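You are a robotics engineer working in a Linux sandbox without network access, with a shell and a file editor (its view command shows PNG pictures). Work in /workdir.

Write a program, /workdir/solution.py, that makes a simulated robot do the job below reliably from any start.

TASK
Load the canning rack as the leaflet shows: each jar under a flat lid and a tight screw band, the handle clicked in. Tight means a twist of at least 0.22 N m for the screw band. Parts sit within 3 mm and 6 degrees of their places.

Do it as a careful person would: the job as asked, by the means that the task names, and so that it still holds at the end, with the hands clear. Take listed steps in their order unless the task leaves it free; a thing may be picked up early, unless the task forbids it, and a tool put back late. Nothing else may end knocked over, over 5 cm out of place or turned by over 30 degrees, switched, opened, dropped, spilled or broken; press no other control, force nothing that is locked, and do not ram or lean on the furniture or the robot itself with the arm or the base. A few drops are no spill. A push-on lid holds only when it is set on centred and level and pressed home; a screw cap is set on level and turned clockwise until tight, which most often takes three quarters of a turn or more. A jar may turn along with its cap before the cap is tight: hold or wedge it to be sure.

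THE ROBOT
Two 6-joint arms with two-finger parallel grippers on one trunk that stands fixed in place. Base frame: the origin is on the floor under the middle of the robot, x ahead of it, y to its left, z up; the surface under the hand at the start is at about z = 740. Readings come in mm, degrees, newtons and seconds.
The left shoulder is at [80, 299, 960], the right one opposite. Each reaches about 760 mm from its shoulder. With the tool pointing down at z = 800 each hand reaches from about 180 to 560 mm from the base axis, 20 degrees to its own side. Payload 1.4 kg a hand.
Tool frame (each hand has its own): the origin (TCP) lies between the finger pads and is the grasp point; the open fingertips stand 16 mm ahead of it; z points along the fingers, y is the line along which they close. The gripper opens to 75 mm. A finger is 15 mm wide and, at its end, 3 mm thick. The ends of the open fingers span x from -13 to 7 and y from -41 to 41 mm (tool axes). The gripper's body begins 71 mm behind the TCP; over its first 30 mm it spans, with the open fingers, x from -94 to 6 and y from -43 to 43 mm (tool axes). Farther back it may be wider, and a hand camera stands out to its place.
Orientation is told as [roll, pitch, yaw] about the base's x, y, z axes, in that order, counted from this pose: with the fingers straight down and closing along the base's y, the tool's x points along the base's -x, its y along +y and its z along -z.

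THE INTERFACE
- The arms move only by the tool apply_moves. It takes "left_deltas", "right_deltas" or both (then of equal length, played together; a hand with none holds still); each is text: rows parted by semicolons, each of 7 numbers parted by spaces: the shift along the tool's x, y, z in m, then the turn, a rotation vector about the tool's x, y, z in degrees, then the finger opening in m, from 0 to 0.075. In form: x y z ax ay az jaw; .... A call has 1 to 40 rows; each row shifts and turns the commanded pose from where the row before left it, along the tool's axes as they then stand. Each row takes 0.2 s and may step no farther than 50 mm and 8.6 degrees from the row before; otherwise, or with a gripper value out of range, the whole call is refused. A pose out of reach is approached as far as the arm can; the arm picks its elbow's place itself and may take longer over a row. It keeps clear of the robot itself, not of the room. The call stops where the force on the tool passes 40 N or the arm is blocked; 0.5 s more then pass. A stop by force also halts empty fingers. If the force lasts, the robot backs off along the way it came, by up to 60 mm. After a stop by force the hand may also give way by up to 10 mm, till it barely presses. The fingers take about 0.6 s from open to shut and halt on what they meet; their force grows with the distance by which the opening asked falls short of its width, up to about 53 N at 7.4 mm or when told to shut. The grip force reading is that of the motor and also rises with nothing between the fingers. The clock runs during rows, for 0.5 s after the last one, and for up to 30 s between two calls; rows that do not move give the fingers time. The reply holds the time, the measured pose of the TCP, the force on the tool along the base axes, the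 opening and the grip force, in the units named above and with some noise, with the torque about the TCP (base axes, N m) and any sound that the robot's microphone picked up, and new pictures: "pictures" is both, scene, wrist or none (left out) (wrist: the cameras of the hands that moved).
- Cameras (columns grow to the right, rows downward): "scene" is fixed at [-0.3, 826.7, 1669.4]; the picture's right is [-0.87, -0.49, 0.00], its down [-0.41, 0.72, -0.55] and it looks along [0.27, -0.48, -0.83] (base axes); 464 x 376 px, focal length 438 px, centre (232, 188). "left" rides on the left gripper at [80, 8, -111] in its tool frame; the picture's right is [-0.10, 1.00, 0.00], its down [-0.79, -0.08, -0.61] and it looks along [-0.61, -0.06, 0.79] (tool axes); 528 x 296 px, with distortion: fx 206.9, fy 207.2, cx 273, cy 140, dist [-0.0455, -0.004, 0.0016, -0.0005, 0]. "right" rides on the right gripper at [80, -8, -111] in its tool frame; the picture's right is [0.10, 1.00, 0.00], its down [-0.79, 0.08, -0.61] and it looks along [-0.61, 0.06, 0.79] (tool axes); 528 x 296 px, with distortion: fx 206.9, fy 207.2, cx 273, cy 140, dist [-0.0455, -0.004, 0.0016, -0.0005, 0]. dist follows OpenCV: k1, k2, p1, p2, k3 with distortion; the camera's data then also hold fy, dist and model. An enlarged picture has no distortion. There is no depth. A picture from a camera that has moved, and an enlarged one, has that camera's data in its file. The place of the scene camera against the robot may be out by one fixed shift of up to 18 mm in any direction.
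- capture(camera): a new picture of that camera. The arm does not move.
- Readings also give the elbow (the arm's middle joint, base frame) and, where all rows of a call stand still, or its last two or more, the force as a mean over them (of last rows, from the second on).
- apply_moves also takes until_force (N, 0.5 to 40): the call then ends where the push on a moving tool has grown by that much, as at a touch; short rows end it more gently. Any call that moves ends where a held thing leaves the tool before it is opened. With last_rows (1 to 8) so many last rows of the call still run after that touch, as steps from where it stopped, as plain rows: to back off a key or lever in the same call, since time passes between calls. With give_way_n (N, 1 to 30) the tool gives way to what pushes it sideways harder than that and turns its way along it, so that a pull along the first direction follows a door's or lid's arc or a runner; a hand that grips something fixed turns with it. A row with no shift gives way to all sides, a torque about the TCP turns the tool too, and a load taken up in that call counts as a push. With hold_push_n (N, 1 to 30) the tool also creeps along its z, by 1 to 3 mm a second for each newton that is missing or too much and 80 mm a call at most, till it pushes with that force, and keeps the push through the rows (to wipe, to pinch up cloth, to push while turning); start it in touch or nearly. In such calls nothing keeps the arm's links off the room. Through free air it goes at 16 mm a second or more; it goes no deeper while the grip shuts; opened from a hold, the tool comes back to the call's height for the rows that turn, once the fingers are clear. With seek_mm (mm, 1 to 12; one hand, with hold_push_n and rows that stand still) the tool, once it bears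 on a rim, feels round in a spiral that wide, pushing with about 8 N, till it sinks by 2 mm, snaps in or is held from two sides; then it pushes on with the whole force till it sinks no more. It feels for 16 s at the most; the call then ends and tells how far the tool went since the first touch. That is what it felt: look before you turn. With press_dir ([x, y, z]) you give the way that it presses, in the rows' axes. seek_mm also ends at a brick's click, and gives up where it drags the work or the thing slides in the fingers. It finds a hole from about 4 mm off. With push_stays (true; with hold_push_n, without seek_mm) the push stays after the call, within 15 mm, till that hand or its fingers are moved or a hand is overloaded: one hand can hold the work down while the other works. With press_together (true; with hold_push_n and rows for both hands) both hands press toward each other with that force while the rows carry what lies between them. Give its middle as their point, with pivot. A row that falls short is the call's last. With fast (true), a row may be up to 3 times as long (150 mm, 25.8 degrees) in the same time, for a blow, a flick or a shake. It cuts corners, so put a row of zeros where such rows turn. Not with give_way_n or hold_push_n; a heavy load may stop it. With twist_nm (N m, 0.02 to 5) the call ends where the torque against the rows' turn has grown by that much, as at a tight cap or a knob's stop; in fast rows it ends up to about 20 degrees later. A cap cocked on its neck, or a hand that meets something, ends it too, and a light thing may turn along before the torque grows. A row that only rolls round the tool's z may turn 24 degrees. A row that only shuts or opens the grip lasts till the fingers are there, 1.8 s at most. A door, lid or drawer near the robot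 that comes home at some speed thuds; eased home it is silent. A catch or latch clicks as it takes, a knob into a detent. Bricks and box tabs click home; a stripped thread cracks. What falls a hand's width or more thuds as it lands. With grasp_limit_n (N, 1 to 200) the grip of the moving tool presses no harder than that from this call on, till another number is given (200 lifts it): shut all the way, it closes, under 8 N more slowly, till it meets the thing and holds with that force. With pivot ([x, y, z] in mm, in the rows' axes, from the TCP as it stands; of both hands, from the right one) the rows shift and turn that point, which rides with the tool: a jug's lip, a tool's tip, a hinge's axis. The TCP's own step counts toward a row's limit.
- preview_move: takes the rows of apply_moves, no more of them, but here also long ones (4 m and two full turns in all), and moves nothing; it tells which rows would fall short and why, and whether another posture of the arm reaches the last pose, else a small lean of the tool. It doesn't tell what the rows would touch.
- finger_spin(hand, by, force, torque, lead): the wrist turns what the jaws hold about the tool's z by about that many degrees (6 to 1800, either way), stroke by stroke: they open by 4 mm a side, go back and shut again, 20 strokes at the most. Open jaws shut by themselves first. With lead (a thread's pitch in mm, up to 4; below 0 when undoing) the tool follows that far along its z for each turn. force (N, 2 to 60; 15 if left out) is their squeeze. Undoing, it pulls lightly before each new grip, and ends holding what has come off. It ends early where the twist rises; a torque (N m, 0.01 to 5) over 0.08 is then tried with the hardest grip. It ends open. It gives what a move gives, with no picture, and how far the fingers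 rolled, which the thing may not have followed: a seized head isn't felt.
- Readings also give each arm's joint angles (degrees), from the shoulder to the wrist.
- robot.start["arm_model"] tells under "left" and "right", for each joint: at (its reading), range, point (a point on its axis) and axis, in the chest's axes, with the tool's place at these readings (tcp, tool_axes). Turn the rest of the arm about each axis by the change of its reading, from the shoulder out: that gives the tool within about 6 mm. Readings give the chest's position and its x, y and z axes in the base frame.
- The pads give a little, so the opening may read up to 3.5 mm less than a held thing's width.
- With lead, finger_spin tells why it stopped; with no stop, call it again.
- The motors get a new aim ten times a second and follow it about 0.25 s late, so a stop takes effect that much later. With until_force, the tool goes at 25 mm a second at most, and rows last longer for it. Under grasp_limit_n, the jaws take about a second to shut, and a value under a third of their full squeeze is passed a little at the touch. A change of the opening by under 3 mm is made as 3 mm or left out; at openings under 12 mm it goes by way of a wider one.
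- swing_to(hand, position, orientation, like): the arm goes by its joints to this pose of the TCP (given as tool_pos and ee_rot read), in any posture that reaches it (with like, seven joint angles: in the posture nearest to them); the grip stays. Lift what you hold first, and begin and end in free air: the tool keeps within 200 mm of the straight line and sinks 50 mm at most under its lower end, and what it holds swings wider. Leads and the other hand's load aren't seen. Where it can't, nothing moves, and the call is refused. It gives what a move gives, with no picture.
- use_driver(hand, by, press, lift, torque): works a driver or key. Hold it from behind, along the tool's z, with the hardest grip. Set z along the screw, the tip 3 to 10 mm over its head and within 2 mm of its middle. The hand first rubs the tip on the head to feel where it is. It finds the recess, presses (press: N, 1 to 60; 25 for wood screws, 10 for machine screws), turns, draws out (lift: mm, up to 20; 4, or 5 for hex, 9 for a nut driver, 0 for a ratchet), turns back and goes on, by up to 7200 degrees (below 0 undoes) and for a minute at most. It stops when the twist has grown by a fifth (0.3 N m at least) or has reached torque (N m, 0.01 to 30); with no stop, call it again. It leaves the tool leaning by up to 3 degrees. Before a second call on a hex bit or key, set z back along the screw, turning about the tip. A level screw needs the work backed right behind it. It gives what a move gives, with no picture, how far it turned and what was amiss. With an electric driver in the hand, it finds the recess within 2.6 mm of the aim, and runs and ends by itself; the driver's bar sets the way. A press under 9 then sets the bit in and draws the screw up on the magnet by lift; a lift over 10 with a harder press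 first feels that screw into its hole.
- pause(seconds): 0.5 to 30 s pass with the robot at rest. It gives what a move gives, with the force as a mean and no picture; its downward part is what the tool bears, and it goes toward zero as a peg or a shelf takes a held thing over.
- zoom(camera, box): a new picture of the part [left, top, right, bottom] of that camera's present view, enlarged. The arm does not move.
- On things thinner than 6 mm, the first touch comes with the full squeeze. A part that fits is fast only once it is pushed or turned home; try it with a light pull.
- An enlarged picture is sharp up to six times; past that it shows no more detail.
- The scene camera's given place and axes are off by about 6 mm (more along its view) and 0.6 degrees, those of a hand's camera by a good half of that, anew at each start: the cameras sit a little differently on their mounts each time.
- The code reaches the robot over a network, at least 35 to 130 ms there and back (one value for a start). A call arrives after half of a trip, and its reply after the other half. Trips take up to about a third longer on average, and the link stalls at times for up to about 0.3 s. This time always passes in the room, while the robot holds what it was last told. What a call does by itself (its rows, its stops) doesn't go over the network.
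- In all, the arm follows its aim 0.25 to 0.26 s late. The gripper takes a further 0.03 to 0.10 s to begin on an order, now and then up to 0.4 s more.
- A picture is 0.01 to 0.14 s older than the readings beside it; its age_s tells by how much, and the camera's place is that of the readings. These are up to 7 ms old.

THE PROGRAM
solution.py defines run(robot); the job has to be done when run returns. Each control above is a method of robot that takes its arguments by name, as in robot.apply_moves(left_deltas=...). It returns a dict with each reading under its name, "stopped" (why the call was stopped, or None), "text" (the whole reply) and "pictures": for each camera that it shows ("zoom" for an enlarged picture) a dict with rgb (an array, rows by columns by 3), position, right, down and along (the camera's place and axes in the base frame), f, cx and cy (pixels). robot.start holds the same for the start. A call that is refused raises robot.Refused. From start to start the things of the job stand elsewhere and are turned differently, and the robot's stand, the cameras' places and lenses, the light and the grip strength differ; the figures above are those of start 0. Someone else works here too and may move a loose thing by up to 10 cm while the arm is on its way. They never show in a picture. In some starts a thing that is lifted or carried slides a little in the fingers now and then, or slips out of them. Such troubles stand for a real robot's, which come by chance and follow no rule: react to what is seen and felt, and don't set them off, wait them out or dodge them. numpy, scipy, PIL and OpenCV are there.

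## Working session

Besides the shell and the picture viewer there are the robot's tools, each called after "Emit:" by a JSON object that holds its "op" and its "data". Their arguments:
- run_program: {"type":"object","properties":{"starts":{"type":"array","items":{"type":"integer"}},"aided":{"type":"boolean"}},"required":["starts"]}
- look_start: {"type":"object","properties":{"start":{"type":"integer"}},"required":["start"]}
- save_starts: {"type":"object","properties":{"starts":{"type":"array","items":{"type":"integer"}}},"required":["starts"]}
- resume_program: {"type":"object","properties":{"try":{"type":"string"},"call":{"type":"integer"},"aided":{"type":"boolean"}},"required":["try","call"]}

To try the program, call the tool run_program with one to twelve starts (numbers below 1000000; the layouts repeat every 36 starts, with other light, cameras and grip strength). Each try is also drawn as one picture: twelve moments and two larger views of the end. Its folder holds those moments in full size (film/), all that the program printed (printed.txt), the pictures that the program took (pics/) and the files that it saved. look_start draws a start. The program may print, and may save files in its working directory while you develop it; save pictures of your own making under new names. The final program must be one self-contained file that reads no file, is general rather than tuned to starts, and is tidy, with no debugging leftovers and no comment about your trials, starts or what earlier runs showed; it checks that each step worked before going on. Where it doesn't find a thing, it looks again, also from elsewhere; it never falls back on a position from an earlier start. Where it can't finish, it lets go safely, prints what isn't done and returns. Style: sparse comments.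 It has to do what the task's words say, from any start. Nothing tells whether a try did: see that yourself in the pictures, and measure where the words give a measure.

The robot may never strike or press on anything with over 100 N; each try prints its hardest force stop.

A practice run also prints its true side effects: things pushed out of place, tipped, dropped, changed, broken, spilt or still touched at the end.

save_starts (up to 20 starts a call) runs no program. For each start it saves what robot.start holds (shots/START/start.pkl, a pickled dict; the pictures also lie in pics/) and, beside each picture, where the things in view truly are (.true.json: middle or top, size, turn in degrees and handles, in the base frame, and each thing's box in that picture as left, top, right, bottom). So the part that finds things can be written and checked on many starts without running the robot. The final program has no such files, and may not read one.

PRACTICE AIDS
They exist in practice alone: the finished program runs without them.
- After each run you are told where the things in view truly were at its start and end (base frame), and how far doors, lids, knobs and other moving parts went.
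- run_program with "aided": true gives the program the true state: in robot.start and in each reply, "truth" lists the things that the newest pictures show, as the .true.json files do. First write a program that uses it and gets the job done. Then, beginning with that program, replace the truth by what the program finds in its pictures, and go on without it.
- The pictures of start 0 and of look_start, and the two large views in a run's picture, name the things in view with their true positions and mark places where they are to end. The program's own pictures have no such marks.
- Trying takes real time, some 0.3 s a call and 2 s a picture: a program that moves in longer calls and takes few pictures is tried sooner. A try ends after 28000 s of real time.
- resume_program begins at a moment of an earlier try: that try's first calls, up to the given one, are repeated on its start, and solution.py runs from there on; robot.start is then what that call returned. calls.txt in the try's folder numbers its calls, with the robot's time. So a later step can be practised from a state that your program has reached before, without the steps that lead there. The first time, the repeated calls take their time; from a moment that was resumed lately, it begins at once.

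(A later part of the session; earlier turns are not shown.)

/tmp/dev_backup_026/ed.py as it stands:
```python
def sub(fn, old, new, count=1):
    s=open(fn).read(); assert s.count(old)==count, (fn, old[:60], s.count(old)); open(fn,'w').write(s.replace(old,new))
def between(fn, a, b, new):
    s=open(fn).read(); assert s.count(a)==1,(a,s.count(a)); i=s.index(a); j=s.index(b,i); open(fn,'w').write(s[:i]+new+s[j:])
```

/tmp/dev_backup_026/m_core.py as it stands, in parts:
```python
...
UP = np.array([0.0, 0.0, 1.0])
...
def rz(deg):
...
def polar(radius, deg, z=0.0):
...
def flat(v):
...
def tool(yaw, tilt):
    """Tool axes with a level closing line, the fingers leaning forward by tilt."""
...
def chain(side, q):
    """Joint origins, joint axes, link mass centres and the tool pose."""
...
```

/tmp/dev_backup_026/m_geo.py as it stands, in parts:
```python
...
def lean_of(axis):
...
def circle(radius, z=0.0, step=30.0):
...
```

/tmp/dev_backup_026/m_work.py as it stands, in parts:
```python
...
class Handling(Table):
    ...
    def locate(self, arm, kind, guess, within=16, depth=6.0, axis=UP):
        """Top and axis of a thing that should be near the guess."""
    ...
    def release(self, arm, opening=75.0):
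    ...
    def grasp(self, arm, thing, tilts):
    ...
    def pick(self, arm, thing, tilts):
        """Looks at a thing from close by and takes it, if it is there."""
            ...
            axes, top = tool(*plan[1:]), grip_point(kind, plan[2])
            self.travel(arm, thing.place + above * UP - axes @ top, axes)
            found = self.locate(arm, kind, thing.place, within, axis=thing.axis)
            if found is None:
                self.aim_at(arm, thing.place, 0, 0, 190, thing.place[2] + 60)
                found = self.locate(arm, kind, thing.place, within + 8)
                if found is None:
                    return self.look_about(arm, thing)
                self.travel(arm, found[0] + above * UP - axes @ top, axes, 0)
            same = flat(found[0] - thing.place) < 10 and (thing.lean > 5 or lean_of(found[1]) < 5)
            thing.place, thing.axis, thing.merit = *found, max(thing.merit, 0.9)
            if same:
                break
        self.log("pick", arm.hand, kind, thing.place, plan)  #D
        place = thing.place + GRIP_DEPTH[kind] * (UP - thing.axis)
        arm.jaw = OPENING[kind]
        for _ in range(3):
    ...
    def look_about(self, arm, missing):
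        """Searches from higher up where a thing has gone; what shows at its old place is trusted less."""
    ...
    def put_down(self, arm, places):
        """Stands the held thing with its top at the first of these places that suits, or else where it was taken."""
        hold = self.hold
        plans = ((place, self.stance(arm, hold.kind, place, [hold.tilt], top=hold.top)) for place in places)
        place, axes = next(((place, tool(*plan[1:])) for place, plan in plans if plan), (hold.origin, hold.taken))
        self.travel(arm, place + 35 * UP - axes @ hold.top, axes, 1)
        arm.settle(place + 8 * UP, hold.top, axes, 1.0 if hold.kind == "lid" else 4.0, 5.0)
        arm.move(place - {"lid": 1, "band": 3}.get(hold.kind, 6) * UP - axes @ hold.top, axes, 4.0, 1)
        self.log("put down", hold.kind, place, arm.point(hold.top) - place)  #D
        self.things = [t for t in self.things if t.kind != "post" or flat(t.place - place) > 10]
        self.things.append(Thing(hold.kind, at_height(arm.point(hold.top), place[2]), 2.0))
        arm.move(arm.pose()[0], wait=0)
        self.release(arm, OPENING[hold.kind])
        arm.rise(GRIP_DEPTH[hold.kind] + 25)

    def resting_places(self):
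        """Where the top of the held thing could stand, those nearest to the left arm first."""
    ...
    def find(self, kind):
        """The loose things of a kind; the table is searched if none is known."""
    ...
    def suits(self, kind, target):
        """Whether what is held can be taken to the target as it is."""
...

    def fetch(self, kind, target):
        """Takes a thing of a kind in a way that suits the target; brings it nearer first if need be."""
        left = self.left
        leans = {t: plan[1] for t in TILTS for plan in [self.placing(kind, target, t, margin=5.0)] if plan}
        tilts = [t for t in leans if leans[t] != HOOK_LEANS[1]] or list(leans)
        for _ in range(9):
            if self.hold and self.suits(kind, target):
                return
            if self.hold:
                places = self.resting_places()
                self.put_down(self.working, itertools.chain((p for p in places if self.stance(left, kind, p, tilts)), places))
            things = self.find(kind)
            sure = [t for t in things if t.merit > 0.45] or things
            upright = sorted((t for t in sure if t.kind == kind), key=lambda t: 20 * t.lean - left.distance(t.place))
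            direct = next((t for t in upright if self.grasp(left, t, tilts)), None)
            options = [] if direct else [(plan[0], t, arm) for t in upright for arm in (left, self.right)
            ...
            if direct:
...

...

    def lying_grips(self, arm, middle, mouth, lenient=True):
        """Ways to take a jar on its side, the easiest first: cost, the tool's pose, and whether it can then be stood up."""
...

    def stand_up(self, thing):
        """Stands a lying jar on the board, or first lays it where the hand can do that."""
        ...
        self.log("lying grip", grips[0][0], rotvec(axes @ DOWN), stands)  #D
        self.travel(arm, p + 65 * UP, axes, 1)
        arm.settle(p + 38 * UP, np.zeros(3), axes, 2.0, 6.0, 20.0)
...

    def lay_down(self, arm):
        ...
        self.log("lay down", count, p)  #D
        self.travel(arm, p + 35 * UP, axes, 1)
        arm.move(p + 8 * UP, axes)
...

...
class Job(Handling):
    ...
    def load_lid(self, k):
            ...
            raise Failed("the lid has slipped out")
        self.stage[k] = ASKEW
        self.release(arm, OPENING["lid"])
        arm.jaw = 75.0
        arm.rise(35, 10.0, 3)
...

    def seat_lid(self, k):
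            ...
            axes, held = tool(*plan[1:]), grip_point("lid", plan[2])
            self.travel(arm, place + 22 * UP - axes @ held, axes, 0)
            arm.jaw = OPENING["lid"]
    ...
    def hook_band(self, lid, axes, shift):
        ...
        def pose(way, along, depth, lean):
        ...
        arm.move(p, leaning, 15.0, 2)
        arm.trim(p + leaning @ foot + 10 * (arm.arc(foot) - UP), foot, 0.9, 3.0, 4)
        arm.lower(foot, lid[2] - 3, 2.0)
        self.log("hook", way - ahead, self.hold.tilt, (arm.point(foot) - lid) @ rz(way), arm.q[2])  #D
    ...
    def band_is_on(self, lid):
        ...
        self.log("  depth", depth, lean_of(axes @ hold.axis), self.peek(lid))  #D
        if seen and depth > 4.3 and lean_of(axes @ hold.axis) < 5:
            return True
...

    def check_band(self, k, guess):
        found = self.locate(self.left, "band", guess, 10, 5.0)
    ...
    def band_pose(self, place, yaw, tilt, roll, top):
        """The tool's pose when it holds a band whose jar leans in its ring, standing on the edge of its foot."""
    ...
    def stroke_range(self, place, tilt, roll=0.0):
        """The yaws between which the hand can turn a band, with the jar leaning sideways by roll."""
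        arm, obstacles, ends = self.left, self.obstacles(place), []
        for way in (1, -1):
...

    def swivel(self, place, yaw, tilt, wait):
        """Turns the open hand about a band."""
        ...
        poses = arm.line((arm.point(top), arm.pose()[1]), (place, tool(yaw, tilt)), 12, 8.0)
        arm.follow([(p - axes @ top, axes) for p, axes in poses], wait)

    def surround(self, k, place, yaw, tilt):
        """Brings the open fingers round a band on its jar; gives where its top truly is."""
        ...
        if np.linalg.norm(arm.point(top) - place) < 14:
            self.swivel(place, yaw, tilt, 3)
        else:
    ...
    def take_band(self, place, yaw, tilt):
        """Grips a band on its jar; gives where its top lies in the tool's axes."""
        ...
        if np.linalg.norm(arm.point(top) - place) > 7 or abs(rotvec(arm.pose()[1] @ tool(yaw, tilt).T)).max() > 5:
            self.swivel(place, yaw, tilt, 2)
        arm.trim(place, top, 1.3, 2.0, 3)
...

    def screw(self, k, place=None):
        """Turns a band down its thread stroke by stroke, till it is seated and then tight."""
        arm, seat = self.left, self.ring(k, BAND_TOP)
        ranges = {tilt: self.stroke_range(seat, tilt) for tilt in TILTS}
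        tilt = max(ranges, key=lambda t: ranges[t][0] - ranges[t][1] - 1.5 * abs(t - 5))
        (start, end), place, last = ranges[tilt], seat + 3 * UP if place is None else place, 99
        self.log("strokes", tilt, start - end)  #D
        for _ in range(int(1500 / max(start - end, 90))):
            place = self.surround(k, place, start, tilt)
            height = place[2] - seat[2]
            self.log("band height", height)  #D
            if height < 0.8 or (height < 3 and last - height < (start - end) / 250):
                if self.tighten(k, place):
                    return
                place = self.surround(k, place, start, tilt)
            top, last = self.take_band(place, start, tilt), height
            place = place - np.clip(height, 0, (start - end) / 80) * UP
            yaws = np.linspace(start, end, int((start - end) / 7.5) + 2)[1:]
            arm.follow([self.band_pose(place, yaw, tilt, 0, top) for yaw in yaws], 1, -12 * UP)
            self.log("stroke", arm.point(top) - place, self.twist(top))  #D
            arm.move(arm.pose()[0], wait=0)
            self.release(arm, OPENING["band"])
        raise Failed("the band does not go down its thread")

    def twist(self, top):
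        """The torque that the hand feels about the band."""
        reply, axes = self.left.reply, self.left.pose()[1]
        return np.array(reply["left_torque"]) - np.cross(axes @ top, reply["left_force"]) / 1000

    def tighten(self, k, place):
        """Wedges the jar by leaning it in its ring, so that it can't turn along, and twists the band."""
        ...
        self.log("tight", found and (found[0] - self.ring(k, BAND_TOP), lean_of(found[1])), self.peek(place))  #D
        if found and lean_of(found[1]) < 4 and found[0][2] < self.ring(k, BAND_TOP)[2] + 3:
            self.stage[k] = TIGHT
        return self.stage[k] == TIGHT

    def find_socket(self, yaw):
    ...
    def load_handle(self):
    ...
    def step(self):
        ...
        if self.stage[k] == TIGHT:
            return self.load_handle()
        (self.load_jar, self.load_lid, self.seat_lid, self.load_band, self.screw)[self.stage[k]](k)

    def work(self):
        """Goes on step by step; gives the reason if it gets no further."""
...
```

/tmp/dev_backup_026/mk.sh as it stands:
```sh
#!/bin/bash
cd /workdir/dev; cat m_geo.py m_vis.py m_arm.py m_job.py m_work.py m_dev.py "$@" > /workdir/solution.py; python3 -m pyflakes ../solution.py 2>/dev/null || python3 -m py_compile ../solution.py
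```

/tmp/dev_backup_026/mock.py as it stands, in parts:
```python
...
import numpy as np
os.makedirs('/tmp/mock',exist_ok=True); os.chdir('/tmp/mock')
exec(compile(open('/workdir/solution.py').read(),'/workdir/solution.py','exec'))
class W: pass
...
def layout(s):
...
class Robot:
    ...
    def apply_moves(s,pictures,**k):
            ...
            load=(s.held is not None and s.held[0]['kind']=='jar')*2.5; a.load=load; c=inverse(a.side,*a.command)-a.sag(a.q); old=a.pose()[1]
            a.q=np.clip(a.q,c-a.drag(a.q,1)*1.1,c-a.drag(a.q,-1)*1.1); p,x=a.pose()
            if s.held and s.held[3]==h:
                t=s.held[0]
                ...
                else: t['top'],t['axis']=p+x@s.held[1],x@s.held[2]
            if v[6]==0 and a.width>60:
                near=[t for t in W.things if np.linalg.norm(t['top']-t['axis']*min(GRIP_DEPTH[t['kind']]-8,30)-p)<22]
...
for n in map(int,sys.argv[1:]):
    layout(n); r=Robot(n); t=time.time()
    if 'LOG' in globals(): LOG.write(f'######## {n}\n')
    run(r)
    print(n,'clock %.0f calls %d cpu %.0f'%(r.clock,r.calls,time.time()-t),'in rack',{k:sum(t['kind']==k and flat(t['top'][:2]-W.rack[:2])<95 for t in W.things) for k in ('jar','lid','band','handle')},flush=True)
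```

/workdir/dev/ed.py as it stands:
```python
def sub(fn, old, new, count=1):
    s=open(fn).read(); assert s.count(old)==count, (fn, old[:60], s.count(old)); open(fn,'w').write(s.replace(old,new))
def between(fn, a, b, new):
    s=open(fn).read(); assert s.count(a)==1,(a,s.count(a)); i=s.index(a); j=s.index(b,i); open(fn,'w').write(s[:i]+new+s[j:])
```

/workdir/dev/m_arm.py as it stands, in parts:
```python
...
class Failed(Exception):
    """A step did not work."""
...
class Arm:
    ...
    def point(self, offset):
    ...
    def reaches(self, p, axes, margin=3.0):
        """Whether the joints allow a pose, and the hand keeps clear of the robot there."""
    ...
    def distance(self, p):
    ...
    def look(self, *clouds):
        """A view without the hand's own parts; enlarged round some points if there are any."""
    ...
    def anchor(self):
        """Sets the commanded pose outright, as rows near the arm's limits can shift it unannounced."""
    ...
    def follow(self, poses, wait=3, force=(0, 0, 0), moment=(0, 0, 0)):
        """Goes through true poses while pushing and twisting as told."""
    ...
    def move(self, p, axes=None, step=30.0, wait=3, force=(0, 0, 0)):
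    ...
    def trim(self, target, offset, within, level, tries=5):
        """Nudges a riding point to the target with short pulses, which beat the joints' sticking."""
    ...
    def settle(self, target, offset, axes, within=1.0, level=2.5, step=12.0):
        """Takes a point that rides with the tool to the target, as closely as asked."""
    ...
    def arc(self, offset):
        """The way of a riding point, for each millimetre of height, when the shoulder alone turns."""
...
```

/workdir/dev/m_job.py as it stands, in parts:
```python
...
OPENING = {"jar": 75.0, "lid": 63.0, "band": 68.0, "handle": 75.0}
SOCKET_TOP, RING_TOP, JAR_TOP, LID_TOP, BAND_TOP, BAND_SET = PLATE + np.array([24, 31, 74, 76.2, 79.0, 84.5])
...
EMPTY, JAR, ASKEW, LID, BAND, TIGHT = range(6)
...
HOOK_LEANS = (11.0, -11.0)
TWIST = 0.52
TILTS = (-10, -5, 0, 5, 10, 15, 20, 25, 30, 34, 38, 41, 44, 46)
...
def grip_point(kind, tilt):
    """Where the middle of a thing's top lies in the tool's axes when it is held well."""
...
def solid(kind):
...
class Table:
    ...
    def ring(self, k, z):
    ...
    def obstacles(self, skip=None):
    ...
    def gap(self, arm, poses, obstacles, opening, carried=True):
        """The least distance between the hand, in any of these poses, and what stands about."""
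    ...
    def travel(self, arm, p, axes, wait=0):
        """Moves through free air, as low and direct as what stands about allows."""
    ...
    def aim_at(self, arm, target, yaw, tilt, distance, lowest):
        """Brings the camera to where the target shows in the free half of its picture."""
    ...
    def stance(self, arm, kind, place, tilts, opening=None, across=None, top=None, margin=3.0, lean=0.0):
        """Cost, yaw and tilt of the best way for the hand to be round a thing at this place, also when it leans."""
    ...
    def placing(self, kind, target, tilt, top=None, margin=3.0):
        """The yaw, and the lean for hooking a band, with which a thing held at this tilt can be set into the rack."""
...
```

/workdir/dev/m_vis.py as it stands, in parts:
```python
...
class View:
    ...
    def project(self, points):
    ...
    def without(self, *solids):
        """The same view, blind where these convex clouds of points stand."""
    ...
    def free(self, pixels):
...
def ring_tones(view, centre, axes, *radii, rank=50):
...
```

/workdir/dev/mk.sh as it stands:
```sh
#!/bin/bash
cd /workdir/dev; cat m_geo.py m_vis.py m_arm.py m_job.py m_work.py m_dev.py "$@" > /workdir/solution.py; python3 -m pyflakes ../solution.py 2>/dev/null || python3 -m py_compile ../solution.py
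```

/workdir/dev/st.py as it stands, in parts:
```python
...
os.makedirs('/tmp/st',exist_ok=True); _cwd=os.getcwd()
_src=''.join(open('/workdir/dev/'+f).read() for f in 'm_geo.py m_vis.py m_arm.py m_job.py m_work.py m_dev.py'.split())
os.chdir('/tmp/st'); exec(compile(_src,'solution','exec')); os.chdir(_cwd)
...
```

```bash
cd /workdir/dev; python3 - <<'E'
from ed import *
f='m_work.py'
sub(f,'found[0] + above * UP - axes @ top, axes, 0)','found[0] + above * UP - axes @ top, axes)')
sub(f,'place + 35 * UP - axes @ hold.top, axes, 1)','place + 35 * UP - axes @ hold.top, axes)')
sub(f,'self.travel(arm, p + 65 * UP, axes, 1)','self.travel(arm, p + 65 * UP, axes)')
sub(f,'self.travel(arm, p + 35 * UP, axes, 1)','self.travel(arm, p + 35 * UP, axes)')
sub(f,'place + 22 * UP - axes @ held, axes, 0)','place + 22 * UP - axes @ held, axes)')
# 4 fetch
between(f,'    def fetch(self, kind, target):','    def lying_grips','''    def carrying_tilts(self, kind, target, margin):
        leans = {t: plan[1] for t in TILTS for plan in [self.placing(kind, target, t, margin=margin)] if plan}
        return [t for t in leans if leans[t] != HOOK_LEANS[1]] or list(leans)

    def fetch(self, kind, target):
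        """Takes a thing of a kind in a way that suits the target; brings it nearer first if need be."""
        left, tilts = self.left, self.carrying_tilts(kind, target, 4.5)
        roomy = [t for t in self.carrying_tilts(kind, target, 7.0) if t in tilts]
        for _ in range(10):
            if self.hold and self.suits(kind, target):
                return
            if self.hold:
                places = self.resting_places()
                self.put_down(self.working, itertools.chain((p for p in places if self.stance(left, kind, p, tilts)), places))
            things = self.find(kind)
            sure = [t for t in things if t.merit > 0.45] or things
            upright = sorted((t for t in sure if t.kind == kind), key=lambda t: 20 * t.lean - left.distance(t.place))
            direct = next(((t, some) for t in upright for some in (roomy, tilts) if self.grasp(left, t, some)), None)
            options = [] if direct else [(plan[0], t, arm) for t in upright for arm in (left, self.right)
                                         for plan in [self.grasp(arm, t, TILTS)] if plan]
            if direct:
                self.pick(left, *direct)
            elif options:
                _, thing, arm = min(options, key=lambda option: option[0])
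                self.pick(arm, thing, TILTS)
            elif upright:
                self.draw_nearer(*min(itertools.product((left, self.right), upright), key=lambda o: o[0].distance(o[1].place)))
            else:
                self.stand_up(max(sure, key=lambda t: t.merit))
        raise Failed(f"no {kind} could be brought within reach")

    def draw_nearer(self, arm, thing):
        """Drags a band that no hand can grip a little way, slantwise to the boards' edges, with the shut fingertips inside it."""
        heading, tips = arm.heading(thing.place), np.array([0, 0, 15.5])
        away = polar(1, heading + np.clip(2 * heading, -45, 45))
        self.aim_at(arm, thing.place, 0, 20, 230, 860)
        found = self.locate(arm, thing.kind, thing.place, 20)
        if found is None:
            return self.look_about(arm, thing)
        start = found[0] - 6 * (away + UP)
        poses = (tool(heading, tilt) @ rz(roll) for tilt in range(40, 66, 3) for roll in (0, 70, -70))
        axes = next((a for a in poses if arm.reaches(start - a @ tips, a) and arm.reaches(start + 30 * UP - a @ tips, a, 0)
                     and self.gap(arm, [(start - a @ tips, a)], self.obstacles(found[0]), 0.0) > 3), None)
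        if thing.kind != "band" or axes is None:
            raise Failed(f"a {thing.kind} is out of reach")
        self.log("draw nearer", arm.hand, found[0])  #D
        arm.jaw = 0.0
        self.travel(arm, start + 30 * UP - axes @ tips, axes)
        arm.settle(start + 12 * UP, tips, axes, 2.0, 4.0)
        arm.settle(start, tips, axes, 3.0, 2.0)
        arm.move(start - 32 * away - axes @ tips, axes, 5.0, 1, -2 * UP)
        arm.move(arm.pose()[0] + 6 * away + 40 * UP, axes, 10.0, 0)
        arm.jaw, thing.place = 75.0, found[0] - 24 * away

''')
# 3
sub(f,'''                self.stage[k] = ASKEW
                return self.put_down(arm, self.resting_places())
''','''                self.stage[k] = ASKEW
                return
''')
sub(f,'''            return self.load_handle()
''','''            return self.load_handle()
        if self.hold and self.stage[k] in (ASKEW, BAND):
            self.put_down(self.working, self.resting_places())
''')
# 2
sub(f,'''        arm.trim(p + leaning @ foot + 10 * (arm.arc(foot) - UP), foot, 0.9, 3.0, 4)
''','''        above = p + leaning @ foot + 10 * (arm.arc(foot) - UP)
        if not arm.trim(above, foot, 0.9, 3.0, 4) and flat(arm.point(foot) - above) > 3:
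            return
''')
between(f,'        if seen and depth > 4.3','    def check_band','''        if depth < 2 or (seen and depth > 4.3 and lean_of(axes @ hold.axis) < 5):
            return depth >= 2
        arm.move(p + 25 * UP, axes, 6.0, 3)
        view = arm.look(lid + circle(36), lid + circle(36, 30)).without(arm.point(hold.top) + solid("band"))
        shown = view.free(view.project(lid + circle(22, 0, 12))).sum()
        tone = ring_tones(view, lid, np.eye(3), 16, 19, 22)
        self.log("  lifted", shown, tone, self.peek(lid))  #D
        if shown >= 3 and tone[2] > 0.3 and tone[1] < 0.7 * tone[2]:
            return False
        arm.move(p, axes, 6.0, 1, -3 * UP)
        return True

''')
# 5
between(f,'        arm, obstacles, ends = self.left, self.obstacles(place), []','    def swivel','''        arm, obstacles, runs = self.left, self.obstacles(place), [[]]
        for yaw in arm.heading(place) + np.arange(95, -96, -5):
            poses = [self.band_pose(place, yaw, tilt, r, grip_point("band", tilt)) for r in {0.0, roll}]
            if all(arm.reaches(*pose) for pose in poses) and self.gap(arm, poses, obstacles, 66, False) >= 6:
                runs[-1].append(yaw)
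            else:
                runs.append([])
        longest = max(runs, key=len) or [arm.heading(place)]
        return longest[0], longest[-1]

''')
sub(f,'def swivel(self, place, yaw, tilt, wait):','def swivel(self, place, yaw, tilt):')
sub(f,'''        arm.follow([(p - axes @ top, axes) for p, axes in poses], wait)
''','''        arm.follow([(p - axes @ top, axes) for p, axes in poses], 0)
        arm.anchor()
''')
sub(f,'self.swivel(place, yaw, tilt, 3)','self.swivel(place, yaw, tilt)')
sub(f,'self.swivel(place, yaw, tilt, 2)','self.swivel(place, yaw, tilt)')
# 6
between(f,'    def screw(self, k, place=None):','    def twist','''    def screw(self, k, place=None):
        """Turns a band down its thread stroke by stroke, till it sinks no more, and then tight."""
        arm, seat = self.left, self.ring(k, BAND_TOP)
        ranges = {tilt: self.stroke_range(seat, tilt) for tilt in TILTS}
        tilt = max(ranges, key=lambda t: ranges[t][0] - ranges[t][1] - 1.5 * abs(t - 5))
        (start, end), place = ranges[tilt], seat + 3 * UP if place is None else place
        sinking, heights, resisted = THREAD_PITCH * (start - end) / 360, [], 0
        self.log("strokes", tilt, start - end)  #D
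        for _ in range(4 + int(1000 / max(start - end, 90))):
            place = self.surround(k, place, start, tilt)
            heights.append(place[2])
            descent = max(heights) - place[2]
            self.log("band height", place[2] - seat[2], descent)  #D
            if len(heights) > 1 and heights[-2] - heights[-1] < 0.35 * sinking:
                # a wedged thread can resist before it is run down, so the descent has to bear the twist out
                resisted += self.tighten(k, place)
                if resisted >= (1 if descent > 0.8 * THREAD_PITCH else 3):
                    self.stage[k] = TIGHT
                    return
                place = self.surround(k, place, start, tilt)
            top = self.take_band(place, start, tilt)
            place = place - np.clip(THREAD_PITCH - descent, 0, sinking) * UP
            yaws = np.linspace(start, end, int((start - end) / 7.5) + 2)[1:]
            arm.follow([self.band_pose(place, yaw, tilt, 0, top) for yaw in yaws], 1, -12 * UP)
            self.log("stroke", arm.point(top) - place, self.twist(top))  #D
            arm.move(arm.pose()[0], wait=0)
            self.release(arm, OPENING["band"])
        raise Failed("the band does not go down its thread")

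''')
sub(f,'''        if found and lean_of(found[1]) < 4 and found[0][2] < self.ring(k, BAND_TOP)[2] + 3:
            self.stage[k] = TIGHT
        return self.stage[k] == TIGHT
''','''        return bool(found and lean_of(found[1]) < 4 and found[0][2] < self.ring(k, BAND_TOP)[2] + 3.5)
''')
sub('m_job.py','TWIST = 0.52','TWIST, THREAD_PITCH = 0.52, 4.8')
sub('m_dev.py','> 1400','> 1700')
E
grep -n "resisted" m_work.py; sed -n '/def tighten/,/def find_socket/p' m_work.py | head -40
```

```text
579:        sinking, heights, resisted = THREAD_PITCH * (start - end) / 360, [], 0
588:                resisted += self.tighten(k, place)
589:                if resisted >= (1 if descent > 0.8 * THREAD_PITCH else 3):
    def tighten(self, k, place):
        """Wedges the jar by leaning it in its ring, so that it can't turn along, and twists the band."""
        arm = self.left
        plans = [(min(a - b, 80) - 0.5 * abs(tilt - 5), tilt, way, (a + b) / 2, min(a - b, 80) / 2)
                 for tilt in TILTS for way in (1, -1) for a, b in [self.stroke_range(place, tilt, 16 * way)]]
        _, tilt, way, middle, half = max(plans)
        start, end = middle + half, middle - half
        self.log("wedge plan", tilt, way, start - end)  #D
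        top = self.take_band(place, start, tilt)
        self.log("before", self.peek(place))  #D
        yaw, moment, twist = start - 10, 0.0, 0.0
        arm.follow([self.band_pose(place, start - 10 * t, tilt, 13 * way * t, top) for t in np.linspace(0.2, 1, 5)], 1, -12 * UP)
        while twist < TWIST and yaw > end + 12:
            axis = arm.pose()[1] @ (UP @ tool(0, tilt))
            roll, moment, yaw = way * np.clip(lean_of(axis) + 1, 14, 19), min(moment + 0.15, 0.75), yaw - 4
            arm.follow([self.band_pose(place, y, tilt, roll, top) for y in (yaw + 2, yaw)], 1, -12 * UP, polar(way * moment, yaw))
            twist = self.twist(top) @ axis
            self.log("wedge", yaw - start, lean_of(axis), twist, self.peek(place))  #D
        arm.follow([self.band_pose(place, yaw - 12 * t * t, tilt, 13 * way * (1 - t), top) for t in np.linspace(0.1, 1, 7)], 1, -5 * UP)
        arm.move(place - tool(yaw - 14, tilt) @ top, tool(yaw - 14, tilt), wait=1)
        self.release(arm, OPENING["band"])
        if twist < TWIST:
            return False
        arm.jaw = 75.0
        arm.rise(40, 12.0, 3)
        found = self.locate(arm, "band", place, 12)
        self.log("tight", found and (found[0] - self.ring(k, BAND_TOP), lean_of(found[1])), self.peek(place))  #D
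        return bool(found and lean_of(found[1]) < 4 and found[0][2] < self.ring(k, BAND_TOP)[2] + 3.5)

    def find_socket(self, yaw):
```

```bash
cd /workdir/dev; python3 - <<'E'
from ed import *
f='m_work.py'
between(f,'            if len(heights) > 1 and heights[-2]','                place = self.surround(k, place, start, tilt)\n            top','''            if len(heights) > 1 and heights[-2] - heights[-1] < 0.35 * sinking:
                tight = self.tighten(k, place)
                resisted += tight
                # a wedged thread can resist before it is run down, so the descent has to bear the twist out
                if tight and (descent > 0.8 * THREAD_PITCH or resisted == 3):
                    self.stage[k] = TIGHT
                    return
''')
E
./mk.sh; (time python3 mock.py 0 1 2 3 4 5 6 7 8 9) > /tmp/m1.txt 2>&1 & sleep 1; mkdir -p /tmp/mock2; sed 's#/tmp/mock#/tmp/mock2#g' mock.py > /tmp/mock_b.py; python3 /tmp/mock_b.py 10 11 12 13 14 15 16 17 18 19 2>&1 | tail -30; wait; cat /tmp/m1.txt; grep -E "####|TROUBLE" /tmp/mock/notes.txt /tmp/mock2/notes.txt | grep -B1 TROUBLE | head -40
```

```text
10 clock 956 calls 490 cpu 11 in rack {'jar': np.int64(6), 'lid': np.int64(6), 'band': np.int64(6), 'handle': np.int64(1)}
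11 clock 873 calls 441 cpu 7 in rack {'jar': np.int64(6), 'lid': np.int64(6), 'band': np.int64(6), 'handle': np.int64(1)}
Not done, as no band could be brought within reach. Still left: 1 bands to screw tight, the handle to click in.
12 clock 1991 calls 913 cpu 23 in rack {'jar': np.int64(6), 'lid': np.int64(6), 'band': np.int64(5), 'handle': np.int64(0)}
13 clock 924 calls 466 cpu 8 in rack {'jar': np.int64(6), 'lid': np.int64(6), 'band': np.int64(6), 'handle': np.int64(1)}
14 clock 913 calls 466 cpu 10 in rack {'jar': np.int64(6), 'lid': np.int64(6), 'band': np.int64(6), 'handle': np.int64(1)}
15 clock 887 calls 453 cpu 8 in rack {'jar': np.int64(6), 'lid': np.int64(6), 'band': np.int64(6), 'handle': np.int64(1)}
16 clock 1013 calls 535 cpu 12 in rack {'jar': np.int64(6), 'lid': np.int64(6), 'band': np.int64(6), 'handle': np.int64(1)}
17 clock 868 calls 443 cpu 8 in rack {'jar': np.int64(6), 'lid': np.int64(6), 'band': np.int64(6), 'handle': np.int64(1)}
Not done, as the fingers missed the jar. Still left: 1 jars to load, 6 lids to set on, 6 bands to screw tight, the handle to click in.
18 clock 236 calls 136 cpu 3 in rack {'jar': np.int64(5), 'lid': np.int64(0), 'band': np.int64(0), 'handle': np.int64(0)}
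19 clock 864 calls 440 cpu 8 in rack {'jar': np.int64(6), 'lid': np.int64(6), 'band': np.int64(6), 'handle': np.int64(1)}
0 clock 873 calls 442 cpu 8 in rack {'jar': np.int64(6), 'lid': np.int64(6), 'band': np.int64(6), 'handle': np.int64(1)}
1 clock 943 calls 479 cpu 10 in rack {'jar': np.int64(6), 'lid': np.int64(6), 'band': np.int64(6), 'handle': np.int64(1)}
2 clock 975 calls 550 cpu 8 in rack {'jar': np.int64(6), 'lid': np.int64(6), 'band': np.int64(6), 'handle': np.int64(1)}
3 clock 881 calls 444 cpu 8 in rack {'jar': np.int64(6), 'lid': np.int64(6), 'band': np.int64(6), 'handle': np.int64(1)}
4 clock 968 calls 498 cpu 11 in rack {'jar': np.int64(6), 'lid': np.int64(6), 'band': np.int64(6), 'handle': np.int64(1)}
5 clock 902 calls 466 cpu 8 in rack {'jar': np.int64(6), 'lid': np.int64(6), 'band': np.int64(6), 'handle': np.int64(1)}
6 clock 926 calls 475 cpu 10 in rack {'jar': np.int64(6), 'lid': np.int64(6), 'band': np.int64(6), 'handle': np.int64(1)}
Not done, as no band could be brought within reach. Still left: 1 bands to screw tight, the handle to click in.
7 clock 1965 calls 925 cpu 24 in rack {'jar': np.int64(6), 'lid': np.int64(6), 'band': np.int64(5), 'handle': np.int64(0)}
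8 clock 943 calls 499 cpu 9 in rack {'jar': np.int64(6), 'lid': np.int64(6), 'band': np.int64(6), 'handle': np.int64(1)}
9 clock 915 calls 471 cpu 9 in rack {'jar': np.int64(6), 'lid': np.int64(6), 'band': np.int64(6), 'handle': np.int64(1)}

real	1m45.672s
user	1m44.714s
sys	0m0.392s
/tmp/mock/notes.txt:######## 7
/tmp/mock/notes.txt:711 946s TROUBLE no band could be brought within reach
/tmp/mock/notes.txt:813 1091s TROUBLE no band could be brought within reach
/tmp/mock/notes.txt:915 1235s TROUBLE no band could be brought within reach
/tmp/mock/notes.txt:1017 1380s TROUBLE no band could be brought within reach
/tmp/mock/notes.txt:1119 1525s TROUBLE no band could be brought within reach
/tmp/mock/notes.txt:1221 1669s TROUBLE no band could be brought within reach
/tmp/mock/notes.txt:1323 1814s TROUBLE no band could be brought within reach
/tmp/mock/notes.txt:1425 1959s TROUBLE no band could be brought within reach
--
/tmp/mock2/notes.txt:######## 12
/tmp/mock2/notes.txt:708 966s TROUBLE no band could be brought within reach
/tmp/mock2/notes.txt:810 1111s TROUBLE no band could be brought within reach
/tmp/mock2/notes.txt:912 1257s TROUBLE no band could be brought within reach
/tmp/mock2/notes.txt:1014 1402s TROUBLE no band could be brought within reach
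/tmp/mock2/notes.txt:1116 1548s TROUBLE no band could be brought within reach
/tmp/mock2/notes.txt:1218 1693s TROUBLE no band could be brought within reach
/tmp/mock2/notes.txt:1320 1839s TROUBLE no band could be brought within reach
/tmp/mock2/notes.txt:1422 1984s TROUBLE no band could be brought within reach
--
/tmp/mock2/notes.txt:######## 18
/tmp/mock2/notes.txt:148 152s TROUBLE the fingers missed the jar
/tmp/mock2/notes.txt:158 163s TROUBLE the fingers missed the jar
/tmp/mock2/notes.txt:168 175s TROUBLE the fingers missed the jar
/tmp/mock2/notes.txt:178 186s TROUBLE the fingers missed the jar
/tmp/mock2/notes.txt:188 197s TROUBLE the fingers missed the jar
/tmp/mock2/notes.txt:198 208s TROUBLE the fingers missed the jar
/tmp/mock2/notes.txt:208 219s TROUBLE the fingers missed the jar
/tmp/mock2/notes.txt:218 230s TROUBLE the fingers missed the jar
```

```bash
cd /workdir/dev; sed -n '/######## 18/,/######## 19/p' /tmp/mock2/notes.txt | grep -vE "identify|travel" | sed -n '/lying/,$p' | head -30 | cut -c1-200;  sed -n '/######## 7/,/######## 8/p' /tmp/mock/notes.txt | grep -E "draw" | head -2;  sed -n '/######## 12/,/######## 13/p' /tmp/mock2/notes.txt | grep -E "draw" | head -2
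```

```text
140 144s scan ((lying [557.0 740.0 768.0] 0.80))
143 146s lying 1.00 [557.0 740.0 768.0] 90.00
143 146s lying grip 34.00 [24.3 -46.0 76.9] False
148 152s width 0
148 152s TROUBLE the fingers missed the jar
150 155s == 3 (1 1 1 0 1 1)
153 157s lying 1.00 [557.0 740.0 768.0] 90.00
153 157s lying grip 34.00 [24.3 -46.0 76.9] False
158 163s width 0
158 163s TROUBLE the fingers missed the jar
160 166s == 3 (1 1 1 0 1 1)
163 168s lying 1.00 [557.0 740.0 768.0] 90.00
163 168s lying grip 34.00 [24.3 -46.0 76.9] False
168 175s width 0
168 175s TROUBLE the fingers missed the jar
170 177s == 3 (1 1 1 0 1 1)
173 179s lying 1.00 [557.0 740.0 768.0] 90.00
173 179s lying grip 34.00 [24.3 -46.0 76.9] False
178 186s width 0
178 186s TROUBLE the fingers missed the jar
180 188s == 3 (1 1 1 0 1 1)
183 191s lying 1.00 [557.0 740.0 768.0] 90.00
183 191s lying grip 34.00 [24.3 -46.0 76.9] False
188 197s width 0
188 197s TROUBLE the fingers missed the jar
190 199s == 3 (1 1 1 0 1 1)
193 202s lying 1.00 [557.0 740.0 768.0] 90.00
193 202s lying grip 34.00 [24.3 -46.0 76.9] False
198 208s width 0
198 208s TROUBLE the fingers missed the jar
272 313s   drawn [-5.7 -0.5 -5.5]
343 406s   drawn [-6.0 1.0 -5.3]
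242 273s   drawn [-5.8 -0.4 -5.2]
315 383s   drawn [-5.9 0.2 -5.1]
```

```bash
cd /workdir/dev; sed -i 's/-p)<22\]/-p)<(32 if t["kind"]=="jar" else 22)]/' mock.py; python3 mock.py 18 1 4 10 16 | cut -c1-60; grep -E "####|lying grip|lay down|put down jar|TROUBLE" /tmp/mock/notes.txt | cut -c1-150; grep -E "lying|lay down|put down jar" ../runs/026_start18/notes.txt | cut -c1-150;  sed -n '/######## 7/,/######## 8/p' /tmp/mock/notes.txt | grep -E "draw nearer" | head -2;  sed -n '/######## 12/,/######## 13/p' /tmp/mock2/notes.txt | grep -E "draw nearer" | head -2
```

```text
Not done, as no band could be brought within reach. Still le
18 clock 2098 calls 935 cpu 25 in rack {'jar': np.int64(6), 
1 clock 943 calls 479 cpu 12 in rack {'jar': np.int64(6), 'l
4 clock 968 calls 498 cpu 12 in rack {'jar': np.int64(6), 'l
10 clock 956 calls 490 cpu 12 in rack {'jar': np.int64(6), '
16 clock 1013 calls 535 cpu 12 in rack {'jar': np.int64(6), 
######## 18
143 146s lying grip 34.00 [24.3 -46.0 76.9] False
149 154s lay down 10 [346.4 584.4 778.5]
159 170s lying grip -33.00 [10.7 33.9 -34.0] True
169 191s put down jar [348.0 448.0 824.0] [0.0 0.3 -5.5]
743 971s TROUBLE no band could be brought within reach
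845 1131s TROUBLE no band could be brought within reach
947 1291s TROUBLE no band could be brought within reach
1049 1451s TROUBLE no band could be brought within reach
1151 1611s TROUBLE no band could be brought within reach
1253 1771s TROUBLE no band could be brought within reach
1355 1931s TROUBLE no band could be brought within reach
1457 2091s TROUBLE no band could be brought within reach
######## 1
129 134s lying grip 3.00 [35.2 -35.2 84.9] False
135 142s lay down 10 [341.3 548.6 778.9]
145 158s lying grip -37.00 [51.2 -22.8 123.7] True
155 175s put down jar [340.0 460.0 824.0] [-0.5 -0.1 -5.3]
######## 4
123 130s lying grip -3.00 [11.8 -11.8 89.4] False
129 138s lay down 10 [397.6 507.8 780.4]
139 151s lying grip -37.00 [-23.0 -40.9 -55.5] True
155 177s put down jar [349.0 396.0 824.0] [1.4 0.0 -7.9]
######## 10
126 134s lying grip -3.00 [11.8 -11.8 89.4] False
132 142s lay down 10 [331.3 544.0 780.5]
142 158s lying grip -37.00 [51.5 -22.6 124.2] True
152 177s put down jar [282.0 399.0 824.0] [-0.4 0.1 -5.3]
######## 16
133 147s lying grip -3.00 [11.8 -11.8 89.4] False
139 154s lay down 10 [349.8 550.0 780.4]
149 171s lying grip -37.00 [51.0 -23.1 123.1] True
159 189s put down jar [386.0 395.0 824.0] [-0.6 0.1 -5.3]
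152 232s scan ((lying [562.4 741.2 773.0] 0.77))
154 236s lying 0.61 [560.4 742.2 773.0] 87.00
154 236s lying grip 25.00 [22.9 -46.3 74.1] False
165 252s lay down 10 [358.5 574.1 783.5]
173 272s lying 0.77 [359.1 576.6 778.0] 324.00
173 272s lying grip -33.00 [11.0 33.8 -34.9] True
183 293s put down jar [347.6 450.9 824.0] [6.3 3.5 2.5]
611 824s draw nearer right [682.5 -17.0 764.0]
631 852s draw nearer right [682.5 -17.0 764.0]
```

```bash
cd /workdir/dev; python3 - <<'E'
from ed import *
sub('mock.py',"p,x=a.pose()\n            if s.held","p,x=a.pose(); W.qs.append(np.r_[a.q,s.calls,a.side])\n            if s.held")
sub('mock.py',"layout(n); r=Robot(n)","layout(n); W.qs=[]; r=Robot(n)")
sub('mock.py',"""'in rack',{k:sum(t['kind']==k and flat(t['top'][:2]-W.rack[:2])<95 for t in W.things) for k in ('jar','lid','band','handle')},flush=True)""","""'in rack',[int(sum(t['kind']==k and flat(t['top'][:2]-W.rack[:2])<95 for t in W.things)) for k in ('jar','lid','band','handle')],'elbow',np.array(W.qs)[np.array(W.qs)[:,2].argmax()].round(),np.array(W.qs)[:,2].min().round(),flush=True)""")
sub('mock.py',"            if v[6]==0 and a.width>60:","""            if v[6]==0 and a.width==0:
                tip=p+x@[0,0,15.5]
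                for t in W.things:
                    if t['kind']=='band' and tip[2]<t['top'][2] and 12<flat(t['top']-tip)<25: d=(tip-t['top'])*[1,1,0]; t['top']+=d*(1-12/flat(d))
            if v[6]==0 and a.width>60:""")
E
python3 mock.py 18 7 12 16 | cut -c1-160; grep -E "####|draw nearer|TROUBLE" /tmp/mock/notes.txt | cut -c1-150 | head -30
```

```text
18 clock 1249 calls 720 cpu 13 in rack [6, 6, 6, 1] elbow [ 10.  10. 141. -19.  90.   0. 461.   1.] 42.0
7 clock 982 calls 519 cpu 10 in rack [6, 6, 6, 1] elbow [ 13.  -9. 141.   7.  83.  62. 430.  -1.] 41.0
12 clock 1002 calls 507 cpu 11 in rack [6, 6, 6, 1] elbow [ 14. -10. 144.   2.  83.  62. 418.  -1.] 42.0
16 clock 1013 calls 535 cpu 14 in rack [6, 6, 6, 1] elbow [ 34.  30. 136. -33.  90.  -0. 461.  -1.] 41.0
######## 18
646 815s draw nearer left [675.2 34.5 764.0]
######## 7
614 805s draw nearer right [678.4 -31.6 764.0]
######## 12
611 824s draw nearer right [682.5 -17.0 764.0]
######## 16
```

```bash
cd /workdir/dev; ./mk.sh; mkdir -p old/s027; cp m_*.py old/s027/
```

```text
(no output)
```

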